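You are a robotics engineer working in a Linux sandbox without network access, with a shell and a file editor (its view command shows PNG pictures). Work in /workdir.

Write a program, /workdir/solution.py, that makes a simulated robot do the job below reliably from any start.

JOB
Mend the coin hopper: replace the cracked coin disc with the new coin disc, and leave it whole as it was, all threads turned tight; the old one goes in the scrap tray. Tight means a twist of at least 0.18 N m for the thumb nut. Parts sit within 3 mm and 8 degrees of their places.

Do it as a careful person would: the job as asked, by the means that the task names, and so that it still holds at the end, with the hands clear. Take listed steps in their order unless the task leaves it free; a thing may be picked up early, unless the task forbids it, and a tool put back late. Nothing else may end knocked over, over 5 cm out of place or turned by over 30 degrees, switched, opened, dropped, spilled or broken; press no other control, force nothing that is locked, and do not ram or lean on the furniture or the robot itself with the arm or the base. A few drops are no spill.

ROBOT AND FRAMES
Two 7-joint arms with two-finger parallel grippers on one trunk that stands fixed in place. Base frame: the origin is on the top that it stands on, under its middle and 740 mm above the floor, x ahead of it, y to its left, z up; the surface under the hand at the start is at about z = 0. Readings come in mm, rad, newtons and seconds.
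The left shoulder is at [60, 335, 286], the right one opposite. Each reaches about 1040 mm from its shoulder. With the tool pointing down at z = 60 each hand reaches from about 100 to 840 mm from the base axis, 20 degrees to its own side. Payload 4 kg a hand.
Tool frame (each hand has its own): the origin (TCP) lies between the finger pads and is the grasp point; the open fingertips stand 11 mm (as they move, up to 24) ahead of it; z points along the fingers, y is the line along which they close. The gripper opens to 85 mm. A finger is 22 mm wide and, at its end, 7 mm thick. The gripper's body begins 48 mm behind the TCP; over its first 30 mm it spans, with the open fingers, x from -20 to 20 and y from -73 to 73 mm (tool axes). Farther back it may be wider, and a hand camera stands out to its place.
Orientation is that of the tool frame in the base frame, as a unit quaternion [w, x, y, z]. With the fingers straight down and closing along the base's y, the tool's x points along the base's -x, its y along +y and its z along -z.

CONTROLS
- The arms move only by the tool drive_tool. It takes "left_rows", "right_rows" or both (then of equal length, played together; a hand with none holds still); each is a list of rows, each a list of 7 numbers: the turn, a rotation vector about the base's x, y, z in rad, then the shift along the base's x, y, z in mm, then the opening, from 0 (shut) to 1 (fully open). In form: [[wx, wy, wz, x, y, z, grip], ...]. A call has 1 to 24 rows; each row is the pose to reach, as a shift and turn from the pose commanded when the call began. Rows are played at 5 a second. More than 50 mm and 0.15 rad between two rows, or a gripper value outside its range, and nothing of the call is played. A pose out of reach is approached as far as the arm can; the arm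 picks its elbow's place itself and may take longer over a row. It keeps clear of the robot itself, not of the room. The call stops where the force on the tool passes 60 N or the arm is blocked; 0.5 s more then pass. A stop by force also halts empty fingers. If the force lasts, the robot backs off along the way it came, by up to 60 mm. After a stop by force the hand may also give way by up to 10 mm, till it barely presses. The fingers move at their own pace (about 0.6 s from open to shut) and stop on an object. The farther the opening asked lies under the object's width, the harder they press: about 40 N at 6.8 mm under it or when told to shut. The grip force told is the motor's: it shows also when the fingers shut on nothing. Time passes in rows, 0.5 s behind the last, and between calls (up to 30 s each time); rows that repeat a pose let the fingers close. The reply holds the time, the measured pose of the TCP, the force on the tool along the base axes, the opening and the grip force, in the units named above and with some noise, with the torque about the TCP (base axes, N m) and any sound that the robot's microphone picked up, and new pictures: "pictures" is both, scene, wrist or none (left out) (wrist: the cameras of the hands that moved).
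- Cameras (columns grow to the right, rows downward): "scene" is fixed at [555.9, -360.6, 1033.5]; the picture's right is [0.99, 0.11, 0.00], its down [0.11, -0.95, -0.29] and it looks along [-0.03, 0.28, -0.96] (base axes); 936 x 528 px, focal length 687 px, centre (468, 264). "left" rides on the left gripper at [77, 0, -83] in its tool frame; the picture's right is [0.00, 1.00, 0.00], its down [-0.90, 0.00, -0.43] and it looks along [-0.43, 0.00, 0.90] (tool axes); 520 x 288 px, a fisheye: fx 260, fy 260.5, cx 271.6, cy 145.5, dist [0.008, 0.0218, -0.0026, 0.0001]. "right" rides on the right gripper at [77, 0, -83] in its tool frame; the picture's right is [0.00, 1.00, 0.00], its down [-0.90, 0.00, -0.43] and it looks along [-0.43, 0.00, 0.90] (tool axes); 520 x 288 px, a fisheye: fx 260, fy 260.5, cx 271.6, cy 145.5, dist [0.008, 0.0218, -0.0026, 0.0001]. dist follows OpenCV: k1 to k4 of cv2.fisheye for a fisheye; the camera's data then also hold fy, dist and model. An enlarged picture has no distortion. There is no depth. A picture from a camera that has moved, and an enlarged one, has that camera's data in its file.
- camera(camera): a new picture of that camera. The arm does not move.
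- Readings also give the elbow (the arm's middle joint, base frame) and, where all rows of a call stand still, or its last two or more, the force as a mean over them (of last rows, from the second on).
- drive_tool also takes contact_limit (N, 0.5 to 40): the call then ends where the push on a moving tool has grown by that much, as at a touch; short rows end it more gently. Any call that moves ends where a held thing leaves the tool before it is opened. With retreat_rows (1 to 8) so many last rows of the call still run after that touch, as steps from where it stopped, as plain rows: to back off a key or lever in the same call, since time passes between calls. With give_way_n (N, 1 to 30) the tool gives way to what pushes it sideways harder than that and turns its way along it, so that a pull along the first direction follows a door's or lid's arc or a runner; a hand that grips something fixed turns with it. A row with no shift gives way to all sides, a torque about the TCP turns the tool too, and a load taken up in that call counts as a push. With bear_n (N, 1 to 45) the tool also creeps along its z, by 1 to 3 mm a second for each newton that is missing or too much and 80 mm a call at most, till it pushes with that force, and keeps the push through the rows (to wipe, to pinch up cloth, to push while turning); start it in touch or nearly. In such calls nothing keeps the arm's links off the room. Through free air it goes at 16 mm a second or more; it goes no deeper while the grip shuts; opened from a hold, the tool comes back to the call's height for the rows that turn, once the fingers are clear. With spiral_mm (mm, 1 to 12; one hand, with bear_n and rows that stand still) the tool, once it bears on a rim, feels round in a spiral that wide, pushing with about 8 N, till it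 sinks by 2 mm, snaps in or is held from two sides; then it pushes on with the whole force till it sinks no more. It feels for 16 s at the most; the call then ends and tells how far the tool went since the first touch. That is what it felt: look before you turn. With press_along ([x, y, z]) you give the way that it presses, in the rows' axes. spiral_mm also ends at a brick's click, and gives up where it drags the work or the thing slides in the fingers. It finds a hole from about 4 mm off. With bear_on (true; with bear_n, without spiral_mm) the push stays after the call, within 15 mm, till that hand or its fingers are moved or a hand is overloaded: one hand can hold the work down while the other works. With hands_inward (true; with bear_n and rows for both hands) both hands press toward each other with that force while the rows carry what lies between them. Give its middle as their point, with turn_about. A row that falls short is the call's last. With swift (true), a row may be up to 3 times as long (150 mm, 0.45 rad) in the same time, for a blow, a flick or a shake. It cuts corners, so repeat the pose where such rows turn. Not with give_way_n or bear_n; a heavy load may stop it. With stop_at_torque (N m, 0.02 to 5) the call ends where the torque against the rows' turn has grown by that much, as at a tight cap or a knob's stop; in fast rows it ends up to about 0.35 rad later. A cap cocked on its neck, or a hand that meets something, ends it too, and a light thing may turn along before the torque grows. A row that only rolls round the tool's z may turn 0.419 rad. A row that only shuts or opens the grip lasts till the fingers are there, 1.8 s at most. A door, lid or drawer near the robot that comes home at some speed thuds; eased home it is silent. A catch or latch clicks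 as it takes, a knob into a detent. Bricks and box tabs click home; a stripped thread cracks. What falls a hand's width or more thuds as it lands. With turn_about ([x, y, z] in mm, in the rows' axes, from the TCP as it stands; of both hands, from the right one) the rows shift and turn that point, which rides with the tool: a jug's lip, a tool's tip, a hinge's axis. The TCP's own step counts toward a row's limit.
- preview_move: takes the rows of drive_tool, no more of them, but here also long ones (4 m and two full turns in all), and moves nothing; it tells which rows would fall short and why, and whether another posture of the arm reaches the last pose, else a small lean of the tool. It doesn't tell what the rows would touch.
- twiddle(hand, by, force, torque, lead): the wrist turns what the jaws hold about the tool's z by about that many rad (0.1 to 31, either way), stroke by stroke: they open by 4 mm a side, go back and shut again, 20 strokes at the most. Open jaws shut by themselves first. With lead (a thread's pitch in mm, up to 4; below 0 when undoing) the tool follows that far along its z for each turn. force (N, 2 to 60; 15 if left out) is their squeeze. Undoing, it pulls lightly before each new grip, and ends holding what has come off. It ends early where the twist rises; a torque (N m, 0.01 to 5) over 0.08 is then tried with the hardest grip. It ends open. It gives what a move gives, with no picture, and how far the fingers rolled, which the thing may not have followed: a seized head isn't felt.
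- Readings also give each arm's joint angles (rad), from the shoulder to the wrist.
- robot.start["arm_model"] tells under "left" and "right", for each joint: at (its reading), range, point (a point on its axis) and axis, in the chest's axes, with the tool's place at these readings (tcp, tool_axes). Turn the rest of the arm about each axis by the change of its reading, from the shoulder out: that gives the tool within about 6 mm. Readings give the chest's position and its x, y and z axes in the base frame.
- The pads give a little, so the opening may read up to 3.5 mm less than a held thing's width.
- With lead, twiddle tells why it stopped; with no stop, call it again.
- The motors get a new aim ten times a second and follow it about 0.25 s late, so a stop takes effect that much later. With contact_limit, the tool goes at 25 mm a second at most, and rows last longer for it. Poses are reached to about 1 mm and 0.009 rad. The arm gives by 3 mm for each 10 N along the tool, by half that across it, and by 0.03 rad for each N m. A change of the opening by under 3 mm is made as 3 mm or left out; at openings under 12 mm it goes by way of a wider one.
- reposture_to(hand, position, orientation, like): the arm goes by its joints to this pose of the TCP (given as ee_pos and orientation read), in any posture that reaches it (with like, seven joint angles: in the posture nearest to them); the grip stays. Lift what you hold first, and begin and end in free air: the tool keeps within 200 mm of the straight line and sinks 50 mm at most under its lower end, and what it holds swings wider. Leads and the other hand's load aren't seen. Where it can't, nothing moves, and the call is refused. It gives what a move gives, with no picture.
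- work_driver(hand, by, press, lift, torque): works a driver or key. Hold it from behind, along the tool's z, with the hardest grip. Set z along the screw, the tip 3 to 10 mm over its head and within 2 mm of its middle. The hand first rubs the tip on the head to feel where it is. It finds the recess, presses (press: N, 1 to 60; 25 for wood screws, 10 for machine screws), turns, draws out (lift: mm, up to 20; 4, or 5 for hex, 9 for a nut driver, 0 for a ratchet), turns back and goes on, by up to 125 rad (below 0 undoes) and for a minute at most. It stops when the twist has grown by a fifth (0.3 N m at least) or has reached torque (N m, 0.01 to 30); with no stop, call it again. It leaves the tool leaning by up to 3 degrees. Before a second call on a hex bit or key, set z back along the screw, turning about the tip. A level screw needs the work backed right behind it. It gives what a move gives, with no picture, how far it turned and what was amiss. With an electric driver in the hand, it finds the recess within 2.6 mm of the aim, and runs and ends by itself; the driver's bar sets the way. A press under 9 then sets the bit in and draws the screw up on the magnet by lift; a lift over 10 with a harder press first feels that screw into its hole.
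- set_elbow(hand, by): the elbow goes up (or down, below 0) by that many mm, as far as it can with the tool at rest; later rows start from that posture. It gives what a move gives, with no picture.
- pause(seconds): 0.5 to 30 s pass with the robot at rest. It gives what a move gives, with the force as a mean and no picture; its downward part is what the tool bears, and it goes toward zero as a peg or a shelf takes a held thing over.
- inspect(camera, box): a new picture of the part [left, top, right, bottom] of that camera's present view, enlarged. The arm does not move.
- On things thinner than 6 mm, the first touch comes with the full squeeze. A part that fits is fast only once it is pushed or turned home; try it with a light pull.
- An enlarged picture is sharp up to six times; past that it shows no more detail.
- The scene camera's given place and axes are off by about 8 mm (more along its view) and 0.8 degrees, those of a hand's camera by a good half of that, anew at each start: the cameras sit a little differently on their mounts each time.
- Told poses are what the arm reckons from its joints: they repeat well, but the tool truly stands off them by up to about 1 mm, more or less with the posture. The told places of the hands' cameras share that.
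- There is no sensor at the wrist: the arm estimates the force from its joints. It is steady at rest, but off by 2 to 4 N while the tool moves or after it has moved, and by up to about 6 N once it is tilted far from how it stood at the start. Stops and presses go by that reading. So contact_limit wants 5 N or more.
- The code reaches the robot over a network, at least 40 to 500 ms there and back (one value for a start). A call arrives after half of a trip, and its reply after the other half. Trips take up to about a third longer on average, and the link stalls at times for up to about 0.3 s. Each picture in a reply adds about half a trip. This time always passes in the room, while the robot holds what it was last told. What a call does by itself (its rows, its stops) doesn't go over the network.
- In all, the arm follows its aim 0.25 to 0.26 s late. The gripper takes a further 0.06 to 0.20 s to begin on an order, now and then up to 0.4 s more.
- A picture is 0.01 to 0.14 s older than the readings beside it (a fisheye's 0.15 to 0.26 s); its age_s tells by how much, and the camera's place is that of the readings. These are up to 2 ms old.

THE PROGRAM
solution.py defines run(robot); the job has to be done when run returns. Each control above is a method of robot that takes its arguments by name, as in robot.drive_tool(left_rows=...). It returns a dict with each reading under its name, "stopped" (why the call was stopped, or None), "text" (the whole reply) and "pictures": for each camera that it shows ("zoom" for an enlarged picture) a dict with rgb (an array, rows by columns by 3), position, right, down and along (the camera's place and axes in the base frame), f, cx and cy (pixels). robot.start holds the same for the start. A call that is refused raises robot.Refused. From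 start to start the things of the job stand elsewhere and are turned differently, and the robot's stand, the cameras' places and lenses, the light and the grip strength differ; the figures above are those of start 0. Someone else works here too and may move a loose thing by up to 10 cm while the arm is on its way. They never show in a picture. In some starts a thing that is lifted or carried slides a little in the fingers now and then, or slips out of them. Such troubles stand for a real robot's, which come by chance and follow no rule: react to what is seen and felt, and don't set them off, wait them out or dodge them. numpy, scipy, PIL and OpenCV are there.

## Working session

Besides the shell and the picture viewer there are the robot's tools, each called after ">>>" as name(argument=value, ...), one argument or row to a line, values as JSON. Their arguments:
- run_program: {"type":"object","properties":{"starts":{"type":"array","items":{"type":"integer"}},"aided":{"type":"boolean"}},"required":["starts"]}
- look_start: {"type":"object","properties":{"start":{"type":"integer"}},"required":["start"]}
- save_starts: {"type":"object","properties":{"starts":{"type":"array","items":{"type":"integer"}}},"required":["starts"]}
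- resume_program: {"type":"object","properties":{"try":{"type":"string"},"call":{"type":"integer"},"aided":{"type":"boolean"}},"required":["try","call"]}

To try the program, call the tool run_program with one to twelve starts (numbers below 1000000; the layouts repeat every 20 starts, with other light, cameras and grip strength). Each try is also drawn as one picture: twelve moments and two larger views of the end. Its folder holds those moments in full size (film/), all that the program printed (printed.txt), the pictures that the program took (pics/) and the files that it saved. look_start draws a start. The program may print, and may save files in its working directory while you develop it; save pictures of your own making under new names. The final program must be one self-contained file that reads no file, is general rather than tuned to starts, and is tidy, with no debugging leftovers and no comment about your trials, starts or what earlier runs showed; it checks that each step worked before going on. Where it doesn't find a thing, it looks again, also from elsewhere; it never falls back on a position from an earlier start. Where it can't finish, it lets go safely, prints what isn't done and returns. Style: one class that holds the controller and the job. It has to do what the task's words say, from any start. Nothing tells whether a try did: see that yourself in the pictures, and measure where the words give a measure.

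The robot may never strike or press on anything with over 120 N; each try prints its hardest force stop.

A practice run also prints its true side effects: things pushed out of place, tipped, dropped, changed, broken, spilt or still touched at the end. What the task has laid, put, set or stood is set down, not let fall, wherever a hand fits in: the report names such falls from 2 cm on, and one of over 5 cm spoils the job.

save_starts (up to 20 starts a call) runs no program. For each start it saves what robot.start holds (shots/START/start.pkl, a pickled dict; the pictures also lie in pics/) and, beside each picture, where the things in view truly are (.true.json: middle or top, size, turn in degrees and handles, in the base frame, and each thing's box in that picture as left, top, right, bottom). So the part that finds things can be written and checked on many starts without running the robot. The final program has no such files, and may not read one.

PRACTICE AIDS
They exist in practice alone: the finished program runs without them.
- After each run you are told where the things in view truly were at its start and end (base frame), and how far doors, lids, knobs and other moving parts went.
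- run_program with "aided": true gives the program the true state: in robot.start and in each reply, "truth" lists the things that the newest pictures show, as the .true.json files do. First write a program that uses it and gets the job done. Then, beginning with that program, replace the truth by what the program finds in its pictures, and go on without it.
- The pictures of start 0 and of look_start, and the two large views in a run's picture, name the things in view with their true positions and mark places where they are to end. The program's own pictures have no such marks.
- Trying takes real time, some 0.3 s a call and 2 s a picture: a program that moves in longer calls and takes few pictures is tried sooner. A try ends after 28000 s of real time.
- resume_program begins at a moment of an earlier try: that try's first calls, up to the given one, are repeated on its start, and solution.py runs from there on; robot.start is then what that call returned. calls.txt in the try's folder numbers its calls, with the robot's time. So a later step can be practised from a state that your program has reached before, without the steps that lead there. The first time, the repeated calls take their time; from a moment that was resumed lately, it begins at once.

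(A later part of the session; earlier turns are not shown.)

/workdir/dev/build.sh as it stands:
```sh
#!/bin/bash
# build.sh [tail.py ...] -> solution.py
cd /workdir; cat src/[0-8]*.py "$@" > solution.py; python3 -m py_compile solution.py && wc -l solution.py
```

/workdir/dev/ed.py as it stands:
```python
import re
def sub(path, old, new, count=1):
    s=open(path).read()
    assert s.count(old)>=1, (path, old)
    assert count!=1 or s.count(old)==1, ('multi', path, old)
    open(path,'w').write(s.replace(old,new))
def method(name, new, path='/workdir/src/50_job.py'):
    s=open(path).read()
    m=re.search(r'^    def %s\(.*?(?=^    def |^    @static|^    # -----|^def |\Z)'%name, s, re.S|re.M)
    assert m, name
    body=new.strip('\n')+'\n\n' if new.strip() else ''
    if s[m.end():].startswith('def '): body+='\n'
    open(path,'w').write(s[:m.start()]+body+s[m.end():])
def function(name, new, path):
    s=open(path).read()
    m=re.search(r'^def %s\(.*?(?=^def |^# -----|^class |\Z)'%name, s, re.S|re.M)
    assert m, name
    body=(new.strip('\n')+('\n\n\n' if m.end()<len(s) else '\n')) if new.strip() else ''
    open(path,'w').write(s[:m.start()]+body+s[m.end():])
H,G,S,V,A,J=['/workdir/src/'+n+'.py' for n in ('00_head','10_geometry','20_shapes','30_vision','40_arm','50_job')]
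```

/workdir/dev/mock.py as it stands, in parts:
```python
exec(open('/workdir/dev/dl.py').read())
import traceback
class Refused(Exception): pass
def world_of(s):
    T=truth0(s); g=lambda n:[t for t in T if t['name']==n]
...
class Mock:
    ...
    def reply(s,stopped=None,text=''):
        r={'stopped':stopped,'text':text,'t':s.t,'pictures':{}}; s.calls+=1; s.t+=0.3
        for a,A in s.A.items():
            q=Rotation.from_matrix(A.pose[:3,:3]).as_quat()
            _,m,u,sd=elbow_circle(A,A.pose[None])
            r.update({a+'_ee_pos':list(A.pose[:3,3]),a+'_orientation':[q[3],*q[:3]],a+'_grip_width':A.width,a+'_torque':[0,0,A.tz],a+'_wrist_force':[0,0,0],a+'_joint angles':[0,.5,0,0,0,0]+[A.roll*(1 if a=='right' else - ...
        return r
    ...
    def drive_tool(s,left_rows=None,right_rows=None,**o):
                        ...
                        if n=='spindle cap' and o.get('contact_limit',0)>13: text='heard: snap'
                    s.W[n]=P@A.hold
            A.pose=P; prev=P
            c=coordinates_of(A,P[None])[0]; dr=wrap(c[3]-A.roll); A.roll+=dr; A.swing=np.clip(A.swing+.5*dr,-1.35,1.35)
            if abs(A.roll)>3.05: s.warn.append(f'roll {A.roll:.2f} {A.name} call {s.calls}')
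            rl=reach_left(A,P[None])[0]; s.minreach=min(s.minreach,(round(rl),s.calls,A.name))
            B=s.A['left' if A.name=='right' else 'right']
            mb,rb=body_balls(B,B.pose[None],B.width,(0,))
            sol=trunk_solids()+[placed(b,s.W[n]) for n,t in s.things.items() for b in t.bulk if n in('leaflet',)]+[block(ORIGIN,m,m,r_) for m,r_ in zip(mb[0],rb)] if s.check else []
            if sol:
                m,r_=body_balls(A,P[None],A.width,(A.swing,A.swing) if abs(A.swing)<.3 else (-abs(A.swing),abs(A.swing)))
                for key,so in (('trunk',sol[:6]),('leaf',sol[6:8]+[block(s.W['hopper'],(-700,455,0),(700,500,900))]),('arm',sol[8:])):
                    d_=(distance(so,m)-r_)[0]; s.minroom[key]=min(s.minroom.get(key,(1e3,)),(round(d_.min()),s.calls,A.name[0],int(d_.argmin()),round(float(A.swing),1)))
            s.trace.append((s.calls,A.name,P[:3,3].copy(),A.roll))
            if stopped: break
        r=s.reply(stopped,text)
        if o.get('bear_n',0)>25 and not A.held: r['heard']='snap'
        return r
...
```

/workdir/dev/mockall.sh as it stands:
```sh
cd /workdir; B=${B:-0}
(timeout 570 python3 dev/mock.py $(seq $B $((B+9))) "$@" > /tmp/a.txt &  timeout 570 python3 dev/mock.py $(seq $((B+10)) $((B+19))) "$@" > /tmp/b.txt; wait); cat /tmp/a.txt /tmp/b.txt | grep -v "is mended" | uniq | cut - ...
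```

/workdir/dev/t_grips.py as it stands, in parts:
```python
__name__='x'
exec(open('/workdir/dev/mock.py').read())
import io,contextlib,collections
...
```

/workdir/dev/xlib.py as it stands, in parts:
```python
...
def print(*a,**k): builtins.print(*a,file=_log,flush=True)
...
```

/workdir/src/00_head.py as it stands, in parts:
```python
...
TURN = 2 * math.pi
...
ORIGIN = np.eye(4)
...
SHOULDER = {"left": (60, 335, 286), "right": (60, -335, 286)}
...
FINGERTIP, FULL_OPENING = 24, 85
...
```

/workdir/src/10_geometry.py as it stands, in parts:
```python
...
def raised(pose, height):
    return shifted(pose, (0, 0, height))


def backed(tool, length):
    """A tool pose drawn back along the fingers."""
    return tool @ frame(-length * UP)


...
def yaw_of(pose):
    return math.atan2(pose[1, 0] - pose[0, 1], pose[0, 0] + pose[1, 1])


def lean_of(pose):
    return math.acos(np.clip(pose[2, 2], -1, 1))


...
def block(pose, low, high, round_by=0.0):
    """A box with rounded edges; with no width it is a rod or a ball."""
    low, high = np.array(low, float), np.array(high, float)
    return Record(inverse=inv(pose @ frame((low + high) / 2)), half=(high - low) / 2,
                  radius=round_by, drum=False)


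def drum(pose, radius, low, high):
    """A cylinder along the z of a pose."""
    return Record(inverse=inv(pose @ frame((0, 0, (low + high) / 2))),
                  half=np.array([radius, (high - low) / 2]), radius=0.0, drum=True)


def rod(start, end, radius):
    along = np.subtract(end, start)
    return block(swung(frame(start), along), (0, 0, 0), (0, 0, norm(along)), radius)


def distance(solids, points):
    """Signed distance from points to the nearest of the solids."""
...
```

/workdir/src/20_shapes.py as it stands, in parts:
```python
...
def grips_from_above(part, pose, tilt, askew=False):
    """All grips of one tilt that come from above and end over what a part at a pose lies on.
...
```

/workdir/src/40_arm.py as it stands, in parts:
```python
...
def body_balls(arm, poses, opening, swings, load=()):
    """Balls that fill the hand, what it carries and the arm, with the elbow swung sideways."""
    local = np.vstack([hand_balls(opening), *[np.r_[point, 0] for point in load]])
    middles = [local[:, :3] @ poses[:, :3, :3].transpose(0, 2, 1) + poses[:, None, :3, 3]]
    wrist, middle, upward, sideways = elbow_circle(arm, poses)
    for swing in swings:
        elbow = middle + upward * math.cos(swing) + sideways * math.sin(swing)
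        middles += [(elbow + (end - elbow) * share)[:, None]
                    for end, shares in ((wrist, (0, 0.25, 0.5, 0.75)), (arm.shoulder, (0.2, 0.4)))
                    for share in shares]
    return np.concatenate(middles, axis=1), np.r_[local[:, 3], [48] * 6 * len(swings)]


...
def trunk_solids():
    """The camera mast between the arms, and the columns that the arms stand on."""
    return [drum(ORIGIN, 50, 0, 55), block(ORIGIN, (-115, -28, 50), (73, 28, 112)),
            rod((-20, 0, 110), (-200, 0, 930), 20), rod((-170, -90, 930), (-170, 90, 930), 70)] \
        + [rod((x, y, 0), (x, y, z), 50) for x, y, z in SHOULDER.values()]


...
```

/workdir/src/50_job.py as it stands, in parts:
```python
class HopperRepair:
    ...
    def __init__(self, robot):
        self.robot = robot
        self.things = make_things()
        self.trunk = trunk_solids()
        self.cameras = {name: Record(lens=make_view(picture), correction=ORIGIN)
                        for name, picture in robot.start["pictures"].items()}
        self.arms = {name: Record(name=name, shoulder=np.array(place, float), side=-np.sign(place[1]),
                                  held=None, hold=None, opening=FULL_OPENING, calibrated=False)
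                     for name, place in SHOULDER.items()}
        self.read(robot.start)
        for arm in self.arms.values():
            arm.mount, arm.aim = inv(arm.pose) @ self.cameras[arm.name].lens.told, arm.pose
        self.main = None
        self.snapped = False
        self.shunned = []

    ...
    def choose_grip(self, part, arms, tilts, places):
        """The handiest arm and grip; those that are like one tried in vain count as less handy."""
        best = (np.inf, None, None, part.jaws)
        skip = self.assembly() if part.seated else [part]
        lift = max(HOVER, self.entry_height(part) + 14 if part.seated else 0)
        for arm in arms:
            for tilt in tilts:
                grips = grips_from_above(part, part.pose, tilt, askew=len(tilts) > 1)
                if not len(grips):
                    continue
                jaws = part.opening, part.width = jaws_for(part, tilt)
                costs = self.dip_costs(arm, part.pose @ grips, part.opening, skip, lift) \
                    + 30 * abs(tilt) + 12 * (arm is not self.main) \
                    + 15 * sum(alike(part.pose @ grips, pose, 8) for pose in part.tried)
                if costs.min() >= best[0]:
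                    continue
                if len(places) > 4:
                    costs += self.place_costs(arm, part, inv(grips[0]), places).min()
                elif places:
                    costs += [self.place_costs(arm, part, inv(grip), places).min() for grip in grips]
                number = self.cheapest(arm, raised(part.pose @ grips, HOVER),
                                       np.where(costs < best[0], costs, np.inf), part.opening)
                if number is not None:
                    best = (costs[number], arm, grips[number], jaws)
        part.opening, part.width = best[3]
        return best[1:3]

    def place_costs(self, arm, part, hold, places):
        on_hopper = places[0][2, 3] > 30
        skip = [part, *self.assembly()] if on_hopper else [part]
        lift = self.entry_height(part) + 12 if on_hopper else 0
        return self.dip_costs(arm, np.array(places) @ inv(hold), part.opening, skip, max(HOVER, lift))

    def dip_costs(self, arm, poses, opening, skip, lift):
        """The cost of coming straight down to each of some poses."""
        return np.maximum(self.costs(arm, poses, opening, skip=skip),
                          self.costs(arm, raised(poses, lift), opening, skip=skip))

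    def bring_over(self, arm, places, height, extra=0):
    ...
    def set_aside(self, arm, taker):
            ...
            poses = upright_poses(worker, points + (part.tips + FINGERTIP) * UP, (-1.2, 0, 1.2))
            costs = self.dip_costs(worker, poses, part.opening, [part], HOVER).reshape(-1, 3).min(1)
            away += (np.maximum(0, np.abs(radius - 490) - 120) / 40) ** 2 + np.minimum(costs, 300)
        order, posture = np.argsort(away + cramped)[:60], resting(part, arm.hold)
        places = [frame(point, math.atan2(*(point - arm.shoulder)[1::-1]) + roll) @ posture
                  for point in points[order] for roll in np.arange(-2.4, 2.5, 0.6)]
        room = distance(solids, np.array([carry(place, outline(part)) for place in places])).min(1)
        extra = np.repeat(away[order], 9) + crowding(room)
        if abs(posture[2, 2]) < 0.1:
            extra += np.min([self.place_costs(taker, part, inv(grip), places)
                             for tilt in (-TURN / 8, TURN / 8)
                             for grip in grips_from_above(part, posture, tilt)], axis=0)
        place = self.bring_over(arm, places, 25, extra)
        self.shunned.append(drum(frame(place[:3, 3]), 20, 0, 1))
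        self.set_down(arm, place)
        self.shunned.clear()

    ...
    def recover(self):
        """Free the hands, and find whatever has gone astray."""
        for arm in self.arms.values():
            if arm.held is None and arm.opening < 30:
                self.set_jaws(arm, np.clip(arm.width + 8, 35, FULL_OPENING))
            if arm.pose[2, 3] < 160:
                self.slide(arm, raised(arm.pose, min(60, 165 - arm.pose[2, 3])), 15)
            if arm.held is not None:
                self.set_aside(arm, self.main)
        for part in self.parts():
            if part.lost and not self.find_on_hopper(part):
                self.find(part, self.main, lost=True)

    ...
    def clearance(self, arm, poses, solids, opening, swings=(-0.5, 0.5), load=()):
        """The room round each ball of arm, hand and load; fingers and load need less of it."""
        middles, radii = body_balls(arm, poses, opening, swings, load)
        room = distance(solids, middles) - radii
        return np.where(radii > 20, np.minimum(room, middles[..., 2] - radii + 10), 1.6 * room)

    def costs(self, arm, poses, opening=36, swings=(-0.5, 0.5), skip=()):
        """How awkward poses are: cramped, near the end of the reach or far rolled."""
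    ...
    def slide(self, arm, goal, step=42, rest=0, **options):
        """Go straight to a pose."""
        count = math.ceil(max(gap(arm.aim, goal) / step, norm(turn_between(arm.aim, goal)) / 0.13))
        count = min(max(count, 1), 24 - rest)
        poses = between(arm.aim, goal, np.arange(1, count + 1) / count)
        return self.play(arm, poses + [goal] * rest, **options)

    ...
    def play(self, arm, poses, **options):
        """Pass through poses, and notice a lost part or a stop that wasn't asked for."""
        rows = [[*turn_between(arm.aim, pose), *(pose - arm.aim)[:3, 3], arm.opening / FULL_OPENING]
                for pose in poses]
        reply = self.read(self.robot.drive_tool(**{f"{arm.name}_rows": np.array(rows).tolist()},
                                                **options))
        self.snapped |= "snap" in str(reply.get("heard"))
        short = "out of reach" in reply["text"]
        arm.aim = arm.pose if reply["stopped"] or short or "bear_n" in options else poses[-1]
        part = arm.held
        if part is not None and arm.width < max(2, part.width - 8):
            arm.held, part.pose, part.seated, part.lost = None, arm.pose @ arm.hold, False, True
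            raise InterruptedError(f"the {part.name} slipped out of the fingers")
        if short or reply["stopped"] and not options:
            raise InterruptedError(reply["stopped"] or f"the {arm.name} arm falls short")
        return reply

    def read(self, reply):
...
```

```bash
cd /workdir && cat > /tmp/e.py <<'E'
exec(open('/workdir/dev/ed.py').read())
sub(A,"(arm.shoulder, (0.2, 0.4)))\n                    for share in shares]","XX")
s=open(A).read()
s=s.replace('''                    for end, shares in ((wrist, (0, 0.25, 0.5, 0.75)), XX''','''                    for end, first in ((wrist, 0), (arm.shoulder, 0.2))
                    for share in np.linspace(first, 0.77, 4)]''').replace("[48] * 6 * len(swings)","[48] * 8 * len(swings)")
open(A,'w').write(s)
function('trunk_solids','''def mast_solids():
    """The camera mast between the arms."""
    return [drum(ORIGIN, 50, 0, 55), block(ORIGIN, (-115, -28, 50), (73, 28, 112)),
            rod((-20, 0, 110), (-200, 0, 930), 20), rod((-170, -90, 930), (-170, 90, 930), 70)]


def make_arm(name, shoulder):
    return Record(name=name, shoulder=shoulder, side=-np.sign(shoulder[1]),
                  column=rod(shoulder * (1, 1, 0), shoulder, 62),
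                  held=None, hold=None, opening=FULL_OPENING, calibrated=False)
''',A)
sub(J,"        self.trunk = trunk_solids()\n","")
sub(J,'''        self.arms = {name: Record(name=name, shoulder=np.array(place, float), side=-np.sign(place[1]),
                                  held=None, hold=None, opening=FULL_OPENING, calibrated=False)
                     for name, place in SHOULDER.items()}
''','''        self.arms = {name: make_arm(name, np.array(place, float)) for name, place in SHOULDER.items()}
        self.trunk = mast_solids() + [arm.column for arm in self.arms.values()]
''')
sub(J,"        room = distance(solids, middles) - radii\n","        room = distance([solid for solid in solids if solid is not arm.column], middles) - radii\n")
method('dip_costs','''    def dip_costs(self, arm, poses, opening, skip, lift):
        """The cost of coming to each of some poses, straight down or along the fingers."""
        return np.max([self.costs(arm, each, opening, skip=skip)
                       for each in (poses, backed(poses, 32), raised(poses, lift))], axis=0)
''')
sub(J,"+ 30 * abs(tilt) + 12","+ 30 * max(abs(tilt), tilt ** 2) + 12")
sub(J,'''        if abs(posture[2, 2]) < 0.1:
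            extra += np.min([self.place_costs(taker, part, inv(grip), places)
                             for tilt in (-TURN / 8, TURN / 8)
                             for grip in grips_from_above(part, posture, tilt)], axis=0)
''','''        if lean_of(posture) > 1.5:
            tilts = (lean_of(posture) - TURN / 8) * np.array([-1, 1])
            extra += np.min([self.place_costs(taker, part, inv(grip), places) for tilt in tilts
                             for grip in grips_from_above(part, posture, tilt)[::6]], 0, initial=300)
''')
sub(J,"self.slide(arm, raised(arm.pose, min(60, 165 - arm.pose[2, 3])), 15)","self.slide(arm, raised(arm.pose, min(60, 165 - arm.pose[2, 3])), 15, contact_limit=40)")
sub(J,'''        if short or reply["stopped"] and not options:''','''        if (short or reply["stopped"]) and not options:''')
sub('/workdir/dev/mock.py','import traceback\n','import traceback\ndef trunk_solids(): return mast_solids()+[rod((x,y,0),(x,y,z),50) for x,y,z in SHOULDER.values()]\n')
sub('/workdir/dev/mock.py',"('trunk',sol[:6])","('trunk',sol[:4]+[sol[5 if A.name=='left' else 4]])")
E
python /tmp/e.py; bash dev/build.sh && B=60 bash dev/mockall.sh
```

```text
1867 solution.py
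== 60 right [27.1, 13.4] t 656 cpu 9 reach 16 parks ['[446. 257.]']
== 61 right [12.8, 12.6] t 680 cpu 9 leaf(38,129,r,10,0.2) reach 8 parks ['[452. 296.]']
== 62 right [15.8, 13.0] t 673 cpu 9 reach 16 parks ['[446. 257.]']
== 63 left [8.1, inf] t 645 cpu 9 leaf(31,1,r,5,0.1) reach 1 parks ['[ 454. -335.]']
== 64 right [18.5, 13.1] t 706 cpu 9 reach 21 parks ['[446. 257.]']
== 65 right [27.1, 12.9] t 669 cpu 10 reach 16 parks ['[446. 257.]'] view scrap tray 0.44
      down right cracked coin disc [828. 148.] 40
== 66 right [inf, 12.7] t 850 cpu 13 leaf(25,183,r,10,-0.1) reach 11 parks ['[ 88. 728.]']
== 67 left [18.4, 25.9] t 926 cpu 12 leaf(33,188,l,10,0.1) reach (-32, 1, 'right') parks ['[  88. -728.]', '[  88. -728.]']
== 68 right [13.0, 6.2] t 705 cpu 9 reach 33 parks ['[446. 257.]']
== 69 right [14.2, 7.6] t 705 cpu 10 trunk(31,173,r,12,-0.1) leaf(26,125,r,10,-0.1) reach 7 parks ['[ 88. 728.]']
== 70 right [19.8, 6.1] t 688 cpu 9 reach 28 parks ['[446. 257.]']
== 71 left [12.8, 12.8] t 677 cpu 8 reach 9 parks ['[ 406. -524.]']
== 72 right [12.8, 6.7] t 687 cpu 9 leaf(35,271,r,1,-0.1) arm(26,271,r,17,-0.1) reach 16 parks ['[452. 296.]']
== 73 left [21.5, 33.0] t 1000 cpu 17 trunk(29,287,l,4,0.2) leaf(16,463,l,0,0.0) reach -1 parks ['[  88. -728.]'] roll 3.09 right call 1 roll 3.06 right call 1
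== 74 right [19.9, 6.0] t 698 cpu 11 reach 37 parks ['[446. 257.]']
== 75 left [13.2, 16.1] t 714 cpu 11 trunk(37,166,l,6,0.1) reach -1 parks ['[ 436. -219.]']
== 76 right [12.9, 12.9] t 665 cpu 10 reach 9 parks ['[446. 257.]']
== 77 right [13.1, 12.8] t 681 cpu 10 reach 9 parks ['[446. 257.]']
== 78 right [19.8, 18.6] t 658 cpu 9 reach 1 parks ['[446. 257.]', '[452. 296.]']
== 79 right [inf, 27.8] t 873 cpu 12 trunk(16,229,r,13,-0.2) reach 30 parks ['[ 88. 728.]']
```

```bash
cd /workdir && B=60 bash dev/mockall.sh -m | grep -v "moved\|down" | cut -c1-150; bash dev/build.sh dev/tail.py dev/drops.py
```

```text
== 60 right [27.1, 13.4] t 709 cpu 13 reach 13 parks ['[446. 257.]']
== 61 right [12.8, 12.6] t 687 cpu 12 leaf(38,129,r,10,0.2) reach 1 parks ['[452. 296.]'] view new coin disc 0.41 view stirrer 0.00
== 62 right [15.8, 13.0] t 679 cpu 10 reach 16 parks ['[446. 257.]'] view bowl 0.46
== 63 left [8.1, inf] t 661 cpu 12 leaf(31,1,r,5,0.1) reach 1 parks ['[ 454. -335.]'] view stirrer 0.36
== 64 right [18.5, 13.1] t 708 cpu 10 reach 21 parks ['[446. 257.]']
== 65 right [27.1, 12.9] t 692 cpu 12 reach 8 parks ['[446. 257.]'] view scrap tray 0.32 view first thumb nut 0.40
== 66 right [inf, 12.7] t 852 cpu 14 leaf(15,247,r,8,0.1) reach 11 parks ['[ 88. 728.]']
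== 67 left [18.4, 25.9] t 952 cpu 14 leaf(33,188,l,10,0.1) reach (-32, 1, 'right') parks ['[  88. -728.]', '[  88. -728.]', '[  88. -728.]']
== 68 right [13.0, 6.2] t 711 cpu 12 reach 27 parks ['[446. 257.]']
== 69 right [14.2, 7.6] t 708 cpu 11 trunk(31,173,r,12,-0.1) leaf(26,125,r,10,-0.1) reach 7 parks ['[ 88. 728.]'] view first thumb nut 0.00
== 70 right [19.8, 6.1] t 747 cpu 14 reach 13 parks ['[446. 257.]']
== 71 left [12.8, 12.8] t 699 cpu 12 reach 9 parks ['[ 406. -524.]'] view first thumb nut 0.42
== 72 right [12.8, 6.7] t 694 cpu 11 leaf(35,273,r,1,-0.1) arm(26,273,r,17,-0.1) reach 16 parks ['[452. 296.]'] view stirrer 0.43
== 73 left [21.5, 33.0] t 610 cpu 14 leaf(26,187,l,6,0.1) reach -1 parks ['[  88. -728.]'] roll 3.09 right call 1 roll 3.06 right call 1 view scrap tr
Stopped: the stirrer is out of reach. Not done: fit the stirrer; fit the spindle cap; fit the bowl; fit the first thumb nut; fit the second thumb nut;
== 74 right [19.9, 6.0] t 698 cpu 10 reach 37 parks ['[446. 257.]']
== 75 left [13.2, 16.1] t 730 cpu 12 trunk(37,176,l,6,0.1) leaf(27,247,l,7,-0.1) reach -1 parks ['[ 436. -219.]', '[ 436. -219.]', '[ 436. -219.]']
== 76 right [12.9, 12.9] t 687 cpu 11 reach 9 parks ['[446. 257.]']
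== 77 right [13.1, 12.8] t 684 cpu 11 reach 9 parks ['[446. 257.]']
== 78 right [19.8, 18.6] t 665 cpu 12 reach 1 parks ['[446. 257.]', '[452. 296.]']
== 79 right [inf, 27.8] t 881 cpu 13 trunk(21,234,r,6,-0.1) reach 21 parks ['[ 88. 728.]']
1960 solution.py
```

```bash
cd /workdir && bash dev/build.sh >/dev/null; python dev/mock.py 73 -m -v | cut -c1-200 | grep -v "take off\|calib\|find"; python - <<'E'
__name__='x'
exec(open('/workdir/dev/mock.py').read())
W=world_of(73)
for k,v in W.items(): print(k,v[:2,3].round(),round(math.degrees(yaw_of(v))))
E
```

```text
== 73 left [21.5, 33.0] t 610 cpu 14 leaf(26,187,l,6,0.1) reach -1 parks ['[  88. -728.]'] roll 3.09 right call 1 roll 3.06 right call 1 view scrap tray 0.46
Stopped: the stirrer is out of reach. Not done: fit the stirrer; fit the spindle cap; fit the bowl; fit the first thumb nut; fit the second thumb nut; clear the hands
   park 3 right [  88. -728.  400.] [ -1.5 394.    2.6]
      down left first thumb nut [ 276. -168.] 0
      down left second thumb nut [420. 432.] 0
      down left bowl [ 372. -264.] 0
      down left spindle cap [300. -96.] 0
      down left stirrer [492. 384.] 0
      moved scrap tray [  54. -185.]
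      down left cracked coin disc [  43. -189.] 22
   lay the cracked disc in the scrap tray 3.7 38 72
   fit the new coin disc 0.5 24 41
      moved stirrer [572. 344.]
hopper [180.   0.] -90
leaflet [373.  55.] -82
scrap tray [  19. -157.] 71
new coin disc [ 211. -268.] 58
cracked coin disc [180.   0.] -90
stirrer [180.   0.] -90
spindle cap [180.   0.] -90
bowl [180.   0.] -90
first thumb nut [180. -88.] -90
second thumb nut [180.  88.] -90
```

View /workdir/shots/73/pics/000_scene.png

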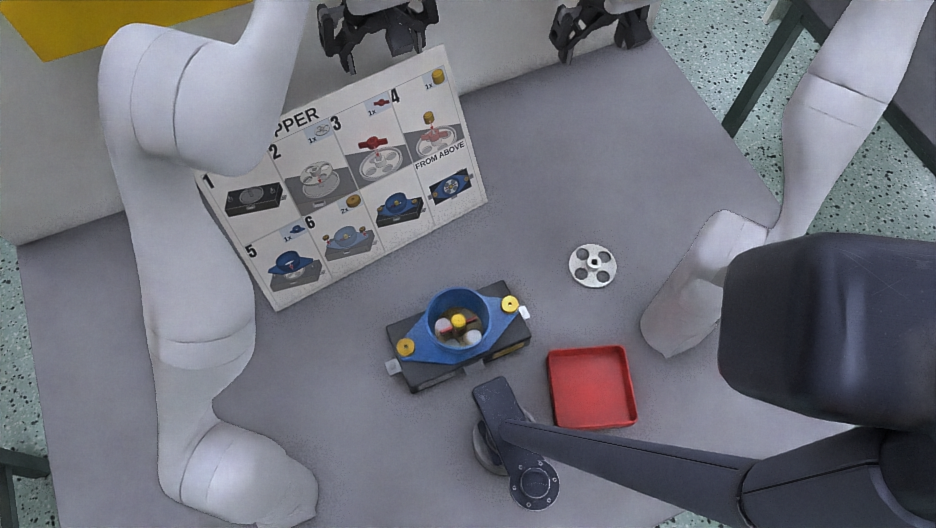

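```bash
cd /workdir && bash dev/build.sh dev/tail.py dev/drops.py
```

```text
1960 solution.py
```

>>> run_program(
  starts=[260,264,265,266,268,269,274,277,279,263,271,276],
  aided=true,
)

```text
start 260: the program ran to its end; ended at 771 s after 388 calls; force stops 0; side effects: none; picture: runs/048_start260/film.png
truly, at the start (base frame, mm): coin disc middle [713.0, -104.0, 10.0], turned 101.0 degrees; stirrer middle [500.0, -20.0, 72.0], turned 0.0 degrees; hopper bowl middle [500.0, -20.0, 81.0], turned 0.0 degrees; spindle cap middle [500.0, -20.0, 89.0], turned 0.0 degrees; thumb nut middle [412.0, -20.0, 67.0], turned 0.0 degrees; thumb nut middle [588.0, -20.0, 67.0], turned 0.0 degrees; cracked coin disc middle [500.0, -20.0, 56.0], turned 0.0 degrees; scrap top [757.0, 100.0, 4.0], turned 23.0 degrees; coin hopper leaflet middle [409.0, 181.0, 133.0], turned -2.0 degrees
truly, at the end (base frame, mm): coin disc middle [500.0, -20.0, 56.0], turned 180.0 degrees; stirrer middle [275.0, 73.0, 7.0], turned 177.0 degrees; hopper bowl middle [510.0, -198.0, 27.0], turned 0.0 degrees; spindle cap middle [691.0, -284.0, 10.0], turned -26.0 degrees; thumb nut middle [399.0, -92.0, 13.0], turned -36.0 degrees; thumb nut middle [699.0, -72.0, 9.0], turned 131.0 degrees; cracked coin disc middle [746.0, 105.0, 14.0], turned 33.0 degrees; scrap top [757.0, 100.0, 4.0], turned 23.0 degrees; coin hopper leaflet middle [409.0, 181.0, 133.0], turned -2.0 degrees; scrap tray middle [757.0, 100.0, 18.0], turned 23.0 degrees
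Trouble: the first thumb nut slipped out of the fingers.
Trouble: the second thumb nut slipped out of the fingers.
Trouble: the bowl slipped out of the fingers.
Trouble: the spindle cap slipped out of the fingers.
Trouble: the spindle cap slipped out of the fingers.
Trouble: the cracked coin disc slipped out of the fingers.
Trouble: the cracked coin disc doesn't come to rest where it should.
Trouble: the cracked coin disc slipped out of the fingers.
Trouble: the stirrer slipped out of the fingers.
Trouble: the stirrer slipped out of the fingers.
Stopped: the stirrer is out of reach. Not done: fit the stirrer; fit the spindle cap; fit the bowl; fit the first thumb nut; fit the second thumb nut; clear the hands
t 771 calls 388 pics 98 cpu 197 main right

start 264: the program ran to its end; ended at 1320 s after 427 calls; force stops 0; side effects: none; picture: runs/048_start264/film.png
truly, at the start (base frame, mm): coin disc middle [492.0, -174.0, 10.0], turned 172.0 degrees; stirrer middle [400.0, -20.0, 72.0], turned 0.0 degrees; hopper bowl middle [400.0, -20.0, 81.0], turned 0.0 degrees; spindle cap middle [400.0, -20.0, 89.0], turned 0.0 degrees; thumb nut middle [312.0, -20.0, 67.0], turned 0.0 degrees; thumb nut middle [488.0, -20.0, 67.0], turned 0.0 degrees; cracked coin disc middle [400.0, -20.0, 56.0], turned 0.0 degrees; scrap top [675.0, 91.0, 4.0], turned 0.0 degrees; coin hopper leaflet middle [289.0, 172.0, 133.0], turned -1.0 degrees
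truly, at the end (base frame, mm): 
Trouble: the bowl slipped out of the fingers.
Trouble: the bowl can't be found.
Trouble: the bowl can't be found.
Stopped: the bowl can't be found. Not done: take off the bowl; take off the spindle cap; take off the stirrer; lay the cracked disc in the scrap tray; fit the new coin disc; fit the stirrer; fit the spindle cap; fit the bowl; fit the first thumb nut; fit the second thumb nut; clear the hands
t 1320 calls 427 pics 153 cpu 678 main left

start 265: the program ran to its end; ended at 1710 s after 404 calls; force stops 0; side effects: none; picture: runs/048_start265/film.png
truly, at the start (base frame, mm): coin disc middle [597.0, -184.0, 10.0], turned 43.0 degrees; stirrer middle [500.0, -20.0, 72.0], turned 0.0 degrees; hopper bowl middle [500.0, -20.0, 81.0], turned 0.0 degrees; spindle cap middle [500.0, -20.0, 89.0], turned 0.0 degrees; thumb nut middle [412.0, -20.0, 67.0], turned 0.0 degrees; thumb nut middle [588.0, -20.0, 67.0], turned 0.0 degrees; cracked coin disc middle [500.0, -20.0, 56.0], turned 0.0 degrees; scrap top [823.0, 138.0, 4.0], turned 16.0 degrees; coin hopper leaflet middle [426.0, 203.0, 133.0], turned 14.0 degrees
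truly, at the end (base frame, mm): 
Trouble: the first thumb nut slipped out of the fingers.
Trouble: the bowl slipped out of the fingers.
Trouble: the bowl can't be found.
Trouble: the bowl can't be found.
Stopped: the bowl can't be found. Not done: take off the bowl; take off the spindle cap; take off the stirrer; lay the cracked disc in the scrap tray; fit the new coin disc; fit the stirrer; fit the spindle cap; fit the bowl; fit the first thumb nut; fit the second thumb nut; clear the hands
t 1710 calls 404 pics 196 cpu 1219 main right

start 266: the program ran to its end; ended at 1811 s after 778 calls; force stops 0; side effects: none; picture: runs/048_start266/film.png
truly, at the start (base frame, mm): coin disc middle [214.0, -79.0, 10.0], turned 80.0 degrees; stirrer middle [230.0, 150.0, 72.0], turned -90.0 degrees; hopper bowl middle [230.0, 150.0, 81.0], turned -90.0 degrees; spindle cap middle [230.0, 150.0, 89.0], turned -90.0 degrees; thumb nut middle [230.0, 238.0, 67.0], turned -90.0 degrees; thumb nut middle [230.0, 62.0, 67.0], turned -90.0 degrees; cracked coin disc middle [230.0, 150.0, 56.0], turned -90.0 degrees; scrap top [335.0, -233.0, 4.0], turned -107.0 degrees; coin hopper leaflet middle [417.0, 228.0, 133.0], turned -86.0 degrees; scrap tray middle [335.0, -233.0, 18.0], turned -107.0 degrees
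truly, at the end (base frame, mm): coin disc middle [230.0, 150.0, 56.0], turned 90.0 degrees; stirrer middle [230.0, 150.0, 72.0], turned -90.0 degrees; hopper bowl middle [230.0, 150.0, 81.0], turned -90.0 degrees; spindle cap middle [230.0, 150.0, 89.0], turned -90.0 degrees; thumb nut middle [230.0, 238.0, 67.0], turned -64.0 degrees; thumb nut middle [230.0, 62.0, 67.0], turned 120.0 degrees; cracked coin disc middle [328.0, -224.0, 14.0], turned -27.0 degrees; scrap top [332.0, -232.0, 4.0], turned -107.0 degrees; coin hopper leaflet middle [417.0, 228.0, 133.0], turned -86.0 degrees
Trouble: the cracked coin disc slipped out of the fingers.
Trouble: the new coin disc slipped out of the fingers.
Trouble: the stirrer slipped out of the fingers.
Trouble: the stirrer slipped out of the fingers.
Trouble: the bowl slipped out of the fingers.
Trouble: the first thumb nut slipped out of the fingers.
Trouble: the first thumb nut slipped out of the fingers.
Trouble: stopped in row 1 (right hand): the held thing left the tool; the commanded pose is now the measured one.
Trouble: the first thumb nut slipped out of the fingers.
Trouble: the second thumb nut slipped out of the fingers.
The hopper is mended.
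t 1811 calls 778 pics 115 cpu 296 main right

start 268: the program ran to its end; ended at 1187 s after 461 calls; force stops 0; side effects: none; picture: runs/048_start268/film.png
truly, at the start (base frame, mm): coin disc middle [612.0, 49.0, 10.0], turned 73.0 degrees; stirrer middle [400.0, -20.0, 72.0], turned 0.0 degrees; hopper bowl middle [400.0, -20.0, 81.0], turned 0.0 degrees; spindle cap middle [400.0, -20.0, 89.0], turned 0.0 degrees; thumb nut middle [312.0, -20.0, 67.0], turned 0.0 degrees; thumb nut middle [488.0, -20.0, 67.0], turned 0.0 degrees; cracked coin disc middle [400.0, -20.0, 56.0], turned 0.0 degrees; scrap top [563.0, -200.0, 4.0], turned 74.0 degrees; coin hopper leaflet middle [428.0, 274.0, 133.0], turned 10.0 degrees; scrap tray middle [563.0, -200.0, 18.0], turned 74.0 degrees
truly, at the end (base frame, mm): coin disc middle [400.0, -20.0, 56.0], turned 90.0 degrees; stirrer middle [400.0, -20.0, 72.0], turned 0.0 degrees; hopper bowl middle [401.0, -20.0, 81.0], turned 0.0 degrees; spindle cap middle [400.0, -20.0, 89.0], turned 0.0 degrees; thumb nut middle [312.0, -20.0, 67.0], turned 116.0 degrees; thumb nut middle [488.0, -20.0, 67.0], turned 13.0 degrees; cracked coin disc middle [565.0, -201.0, 14.0], turned -96.0 degrees; scrap top [564.0, -200.0, 4.0], turned 74.0 degrees; coin hopper leaflet middle [428.0, 274.0, 133.0], turned 10.0 degrees; scrap tray middle [564.0, -200.0, 18.0], turned 74.0 degrees
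Trouble: the second thumb nut slipped out of the fingers.
Trouble: the cracked coin disc slipped out of the fingers.
Trouble: the cracked coin disc slipped out of the fingers.
Trouble: the bowl slipped out of the fingers.
Trouble: the bowl slipped out of the fingers.
The hopper is mended.
t 1186 calls 461 pics 92 cpu 216 main right

start 269: the program ran to its end; ended at 874 s after 434 calls; force stops 0; side effects: none; picture: runs/048_start269/film.png
truly, at the start (base frame, mm): coin disc middle [125.0, 88.0, 10.0], turned -28.0 degrees; stirrer middle [280.0, 200.0, 72.0], turned -90.0 degrees; hopper bowl middle [280.0, 200.0, 81.0], turned -90.0 degrees; spindle cap middle [280.0, 200.0, 89.0], turned -90.0 degrees; thumb nut middle [280.0, 288.0, 67.0], turned -90.0 degrees; thumb nut middle [280.0, 112.0, 67.0], turned -90.0 degrees; cracked coin disc middle [280.0, 200.0, 56.0], turned -90.0 degrees; scrap top [295.0, -188.0, 4.0], turned -112.0 degrees; coin hopper leaflet middle [488.0, 287.0, 133.0], turned -92.0 degrees; scrap tray middle [295.0, -188.0, 18.0], turned -112.0 degrees
truly, at the end (base frame, mm): coin disc middle [280.0, 200.0, 56.0], turned 0.0 degrees; stirrer middle [280.0, 200.0, 72.0], turned -90.0 degrees; hopper bowl middle [280.0, 200.0, 81.0], turned -90.0 degrees; spindle cap middle [280.0, 200.0, 89.0], turned -90.0 degrees; thumb nut middle [230.0, 134.0, 59.0], turned -62.0 degrees; thumb nut middle [280.0, 112.0, 67.0], turned -35.0 degrees; cracked coin disc middle [296.0, -188.0, 14.0], turned -142.0 degrees; scrap top [295.0, -190.0, 4.0], turned -112.0 degrees; coin hopper leaflet middle [488.0, 287.0, 133.0], turned -92.0 degrees
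Trouble: the stirrer slipped out of the fingers.
Trouble: the cracked coin disc slipped out of the fingers.
Trouble: the new coin disc slipped out of the fingers.
Trouble: the second thumb nut slipped out of the fingers.
Stopped: the second thumb nut is out of reach. Not done: fit the second thumb nut; clear the hands
t 874 calls 434 pics 80 cpu 155 main right

start 274: the program ran to its end; ended at 1629 s after 732 calls; force stops 0; side effects: none; picture: runs/048_start274/film.png
truly, at the start (base frame, mm): coin disc middle [550.0, -202.0, 10.0], turned 49.0 degrees; stirrer middle [400.0, -20.0, 72.0], turned 0.0 degrees; hopper bowl middle [400.0, -20.0, 81.0], turned 0.0 degrees; spindle cap middle [400.0, -20.0, 89.0], turned 0.0 degrees; thumb nut middle [312.0, -20.0, 67.0], turned 0.0 degrees; thumb nut middle [488.0, -20.0, 67.0], turned 0.0 degrees; cracked coin disc middle [400.0, -20.0, 56.0], turned 0.0 degrees; scrap top [625.0, 32.0, 4.0], turned 29.0 degrees; coin hopper leaflet middle [481.0, 260.0, 133.0], turned -4.0 degrees; scrap tray middle [625.0, 32.0, 18.0], turned 29.0 degrees
truly, at the end (base frame, mm): coin disc middle [400.0, -20.0, 56.0], turned 90.0 degrees; stirrer middle [400.0, -20.0, 72.0], turned 0.0 degrees; hopper bowl middle [400.0, -20.0, 81.0], turned 0.0 degrees; spindle cap middle [400.0, -20.0, 89.0], turned 0.0 degrees; thumb nut middle [312.0, -20.0, 67.0], turned 26.0 degrees; thumb nut middle [488.0, -20.0, 67.0], turned -118.0 degrees; cracked coin disc middle [628.0, 43.0, 14.0], turned 29.0 degrees; scrap top [624.0, 32.0, 4.0], turned 29.0 degrees; coin hopper leaflet middle [481.0, 260.0, 133.0], turned -4.0 degrees; scrap tray middle [624.0, 32.0, 18.0], turned 29.0 degrees
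Trouble: the first thumb nut slipped out of the fingers.
Trouble: the second thumb nut slipped out of the fingers.
Trouble: the first thumb nut slipped out of the fingers.
Trouble: the cracked coin disc slipped out of the fingers.
Trouble: the cracked coin disc isn't where it was seen.
Trouble: the cracked coin disc isn't where it was seen.
Trouble: the cracked coin disc isn't where it was seen.
Trouble: the fingers aren't on the cracked coin disc as they should be.
Trouble: the fingers aren't on the cracked coin disc as they should be.
Trouble: the new coin disc slipped out of the fingers.
Trouble: the second thumb nut slipped out of the fingers.
The hopper is mended.
t 1629 calls 732 pics 174 cpu 415 main right

start 277: the program ran to its end; ended at 927 s after 449 calls; force stops 0; side effects: none; picture: runs/048_start277/film.png
truly, at the start (base frame, mm): coin disc middle [619.0, -60.0, 10.0], turned 91.0 degrees; stirrer middle [400.0, -20.0, 72.0], turned 0.0 degrees; hopper bowl middle [400.0, -20.0, 81.0], turned 0.0 degrees; spindle cap middle [400.0, -20.0, 89.0], turned 0.0 degrees; thumb nut middle [312.0, -20.0, 67.0], turned 0.0 degrees; thumb nut middle [488.0, -20.0, 67.0], turned 0.0 degrees; cracked coin disc middle [400.0, -20.0, 56.0], turned 0.0 degrees; scrap top [770.0, -24.0, 4.0], turned -21.0 degrees; coin hopper leaflet middle [406.0, 244.0, 133.0], turned 15.0 degrees
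truly, at the end (base frame, mm): coin disc middle [400.0, -20.0, 56.0], turned 90.0 degrees; stirrer middle [400.0, -20.0, 72.0], turned 180.0 degrees; hopper bowl middle [400.0, -20.0, 81.0], turned 0.0 degrees; spindle cap middle [400.0, -20.0, 89.0], turned 0.0 degrees; thumb nut middle [312.0, -20.0, 67.0], turned -100.0 degrees; thumb nut middle [488.0, -20.0, 67.0], turned 66.0 degrees; cracked coin disc middle [764.0, -21.0, 14.0], turned -1.0 degrees; scrap top [770.0, -24.0, 4.0], turned -21.0 degrees; coin hopper leaflet middle [406.0, 244.0, 133.0], turned 15.0 degrees; scrap tray middle [770.0, -24.0, 18.0], turned -21.0 degrees
Trouble: the bowl slipped out of the fingers.
Trouble: the stirrer slipped out of the fingers.
Trouble: the new coin disc slipped out of the fingers.
Trouble: the new coin disc slipped out of the fingers.
Trouble: the stirrer slipped out of the fingers.
The hopper is mended.
t 927 calls 449 pics 91 cpu 151 main right

start 279: the program ran to its end; ended at 254 s after 126 calls; force stops 0; side effects: none; picture: runs/048_start279/film.png
truly, at the start (base frame, mm): coin disc middle [110.0, 24.0, 10.0], turned -173.0 degrees; stirrer middle [230.0, 150.0, 72.0], turned -90.0 degrees; hopper bowl middle [230.0, 150.0, 81.0], turned -90.0 degrees; spindle cap middle [230.0, 150.0, 89.0], turned -90.0 degrees; thumb nut middle [230.0, 238.0, 67.0], turned -90.0 degrees; thumb nut middle [230.0, 62.0, 67.0], turned -90.0 degrees; cracked coin disc middle [230.0, 150.0, 56.0], turned -90.0 degrees; scrap top [224.0, -189.0, 4.0], turned -111.0 degrees; coin hopper leaflet middle [563.0, 190.0, 133.0], turned -89.0 degrees; scrap tray middle [224.0, -189.0, 18.0], turned -111.0 degrees
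truly, at the end (base frame, mm): coin disc middle [110.0, 24.0, 10.0], turned -173.0 degrees; stirrer middle [230.0, 150.0, 72.0], turned -90.0 degrees; hopper bowl middle [230.0, 150.0, 81.0], turned -90.0 degrees; spindle cap middle [230.0, 150.0, 89.0], turned -90.0 degrees; thumb nut middle [230.0, 238.0, 67.0], turned -90.0 degrees; thumb nut middle [182.0, -10.0, 9.0], turned 119.0 degrees; cracked coin disc middle [230.0, 150.0, 56.0], turned -90.0 degrees; scrap top [224.0, -189.0, 4.0], turned -111.0 degrees; scrap tray middle [224.0, -189.0, 18.0], turned -111.0 degrees; coin hopper leaflet middle [563.0, 190.0, 133.0], turned -89.0 degrees
Trouble: the first thumb nut slipped out of the fingers.
Trouble: row 1 steps farther than a row can; nothing moved.
Trouble: row 1 steps farther than a row can; nothing moved.
Trouble: row 1 steps farther than a row can; nothing moved.
Trouble: row 1 steps farther than a row can; nothing moved.
Trouble: row 1 steps farther than a row can; nothing moved.
Trouble: row 1 steps farther than a row can; nothing moved.
Trouble: row 1 steps farther than a row can; nothing moved.
Trouble: row 1 steps farther than a row can; nothing moved.
Stopped: too many tries to take off the second thumb nut. Not done: take off the second thumb nut; take off the bowl; take off the spindle cap; take off the stirrer; lay the cracked disc in the scrap tray; fit the new coin disc; fit the stirrer; fit the spindle cap; fit the bowl; fit the first thumb nut; fit the second thumb nut; clear the hands
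t 242 calls 118 pics 18 cpu 29 main right

start 263: the program ran to its end; ended at 742 s after 261 calls; force stops 0; side effects: none; picture: runs/048_start263/film.png
truly, at the start (base frame, mm): coin disc middle [430.0, -99.0, 10.0], turned -29.0 degrees; stirrer middle [600.0, 20.0, 72.0], turned -180.0 degrees; hopper bowl middle [600.0, 20.0, 81.0], turned -180.0 degrees; spindle cap middle [600.0, 20.0, 89.0], turned -180.0 degrees; thumb nut middle [688.0, 20.0, 67.0], turned -180.0 degrees; thumb nut middle [512.0, 20.0, 67.0], turned -180.0 degrees; cracked coin disc middle [600.0, 20.0, 56.0], turned 180.0 degrees; scrap top [255.0, 64.0, 4.0], turned 168.0 degrees; scrap tray middle [255.0, 64.0, 18.0], turned 168.0 degrees; coin hopper leaflet middle [711.0, -293.0, 133.0], turned 175.0 degrees
truly, at the end (base frame, mm): coin disc middle [430.0, -99.0, 10.0], turned -29.0 degrees; stirrer middle [600.0, 20.0, 72.0], turned -180.0 degrees; hopper bowl middle [600.0, 20.0, 81.0], turned -180.0 degrees; spindle cap middle [600.0, 20.0, 89.0], turned -180.0 degrees; thumb nut middle [688.0, 20.0, 73.0], turned -2.0 degrees; thumb nut middle [386.0, 18.0, 9.0], turned 128.0 degrees; cracked coin disc middle [600.0, 20.0, 56.0], turned 180.0 degrees; scrap top [255.0, 64.0, 4.0], turned 168.0 degrees; coin hopper leaflet middle [711.0, -293.0, 133.0], turned 175.0 degrees; scrap tray middle [255.0, 64.0, 18.0], turned 168.0 degrees
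Trouble: the first thumb nut slipped out of the fingers.
Trouble: the second thumb nut slipped out of the fingers.
Trouble: the second thumb nut can't be found.
Trouble: the second thumb nut can't be found.
Stopped: the second thumb nut can't be found. Not done: take off the second thumb nut; take off the bowl; take off the spindle cap; take off the stirrer; lay the cracked disc in the scrap tray; fit the new coin disc; fit the stirrer; fit the spindle cap; fit the bowl; fit the first thumb nut; fit the second thumb nut; clear the hands
t 742 calls 261 pics 105 cpu 285 main left

start 271: the program ran to its end; ended at 1070 s after 439 calls; force stops 0; side effects: none; picture: runs/048_start271/film.png
truly, at the start (base frame, mm): coin disc middle [492.0, -179.0, 10.0], turned 102.0 degrees; stirrer middle [400.0, -20.0, 72.0], turned 0.0 degrees; hopper bowl middle [400.0, -20.0, 81.0], turned 0.0 degrees; spindle cap middle [400.0, -20.0, 89.0], turned 0.0 degrees; thumb nut middle [312.0, -20.0, 67.0], turned 0.0 degrees; thumb nut middle [488.0, -20.0, 67.0], turned 0.0 degrees; cracked coin disc middle [400.0, -20.0, 56.0], turned 0.0 degrees; scrap top [772.0, -11.0, 4.0], turned 10.0 degrees; coin hopper leaflet middle [510.0, 263.0, 133.0], turned 13.0 degrees
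truly, at the end (base frame, mm): coin disc middle [400.0, -20.0, 56.0], turned 90.0 degrees; stirrer middle [400.0, -20.0, 72.0], turned 0.0 degrees; hopper bowl middle [400.0, -20.0, 81.0], turned 0.0 degrees; spindle cap middle [400.0, -20.0, 89.0], turned 0.0 degrees; thumb nut middle [312.0, -20.0, 67.0], turned -102.0 degrees; thumb nut middle [488.0, -20.0, 67.0], turned 96.0 degrees; cracked coin disc middle [765.0, -13.0, 14.0], turned 10.0 degrees; scrap top [772.0, -11.0, 4.0], turned 10.0 degrees; coin hopper leaflet middle [510.0, 263.0, 133.0], turned 13.0 degrees; scrap tray middle [772.0, -11.0, 18.0], turned 10.0 degrees
Trouble: the first thumb nut slipped out of the fingers.
Trouble: the second thumb nut slipped out of the fingers.
Trouble: the bowl slipped out of the fingers.
Trouble: the first thumb nut slipped out of the fingers.
The hopper is mended.
t 1070 calls 439 pics 86 cpu 208 main right

start 276: the program ran to its end; ended at 860 s after 321 calls; force stops 0; side effects: none; picture: runs/048_start276/film.png
truly, at the start (base frame, mm): coin disc middle [597.0, -34.0, 10.0], turned -163.0 degrees; stirrer middle [400.0, -20.0, 72.0], turned 0.0 degrees; hopper bowl middle [400.0, -20.0, 81.0], turned 0.0 degrees; spindle cap middle [400.0, -20.0, 89.0], turned 0.0 degrees; thumb nut middle [312.0, -20.0, 67.0], turned 0.0 degrees; thumb nut middle [488.0, -20.0, 67.0], turned 0.0 degrees; cracked coin disc middle [400.0, -20.0, 56.0], turned 0.0 degrees; scrap top [754.0, 32.0, 4.0], turned -15.0 degrees; coin hopper leaflet middle [391.0, 205.0, 133.0], turned 5.0 degrees
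truly, at the end (base frame, mm): coin disc middle [400.0, -20.0, 56.0], turned 180.0 degrees; stirrer middle [400.0, -20.0, 72.0], turned 2.0 degrees; hopper bowl middle [639.0, -213.0, 27.0], turned 47.0 degrees; spindle cap middle [421.0, -39.0, 59.0], turned -28.0 degrees; thumb nut middle [349.0, -141.0, 9.0], turned -46.0 degrees; thumb nut middle [520.0, -188.0, 9.0], turned -20.0 degrees; cracked coin disc middle [747.0, 34.0, 14.0], turned -55.0 degrees; scrap top [754.0, 32.0, 4.0], turned -15.0 degrees; coin hopper leaflet middle [391.0, 205.0, 133.0], turned 5.0 degrees; scrap tray middle [754.0, 32.0, 18.0], turned -15.0 degrees
Trouble: the second thumb nut slipped out of the fingers.
Trouble: the stirrer slipped out of the fingers.
Trouble: the cracked coin disc slipped out of the fingers.
Trouble: the stirrer slipped out of the fingers.
Trouble: the spindle cap slipped out of the fingers.
Stopped: the spindle cap is out of reach. Not done: fit the spindle cap; fit the bowl; fit the first thumb nut; fit the second thumb nut; clear the hands
t 860 calls 321 pics 86 cpu 268 main right
```

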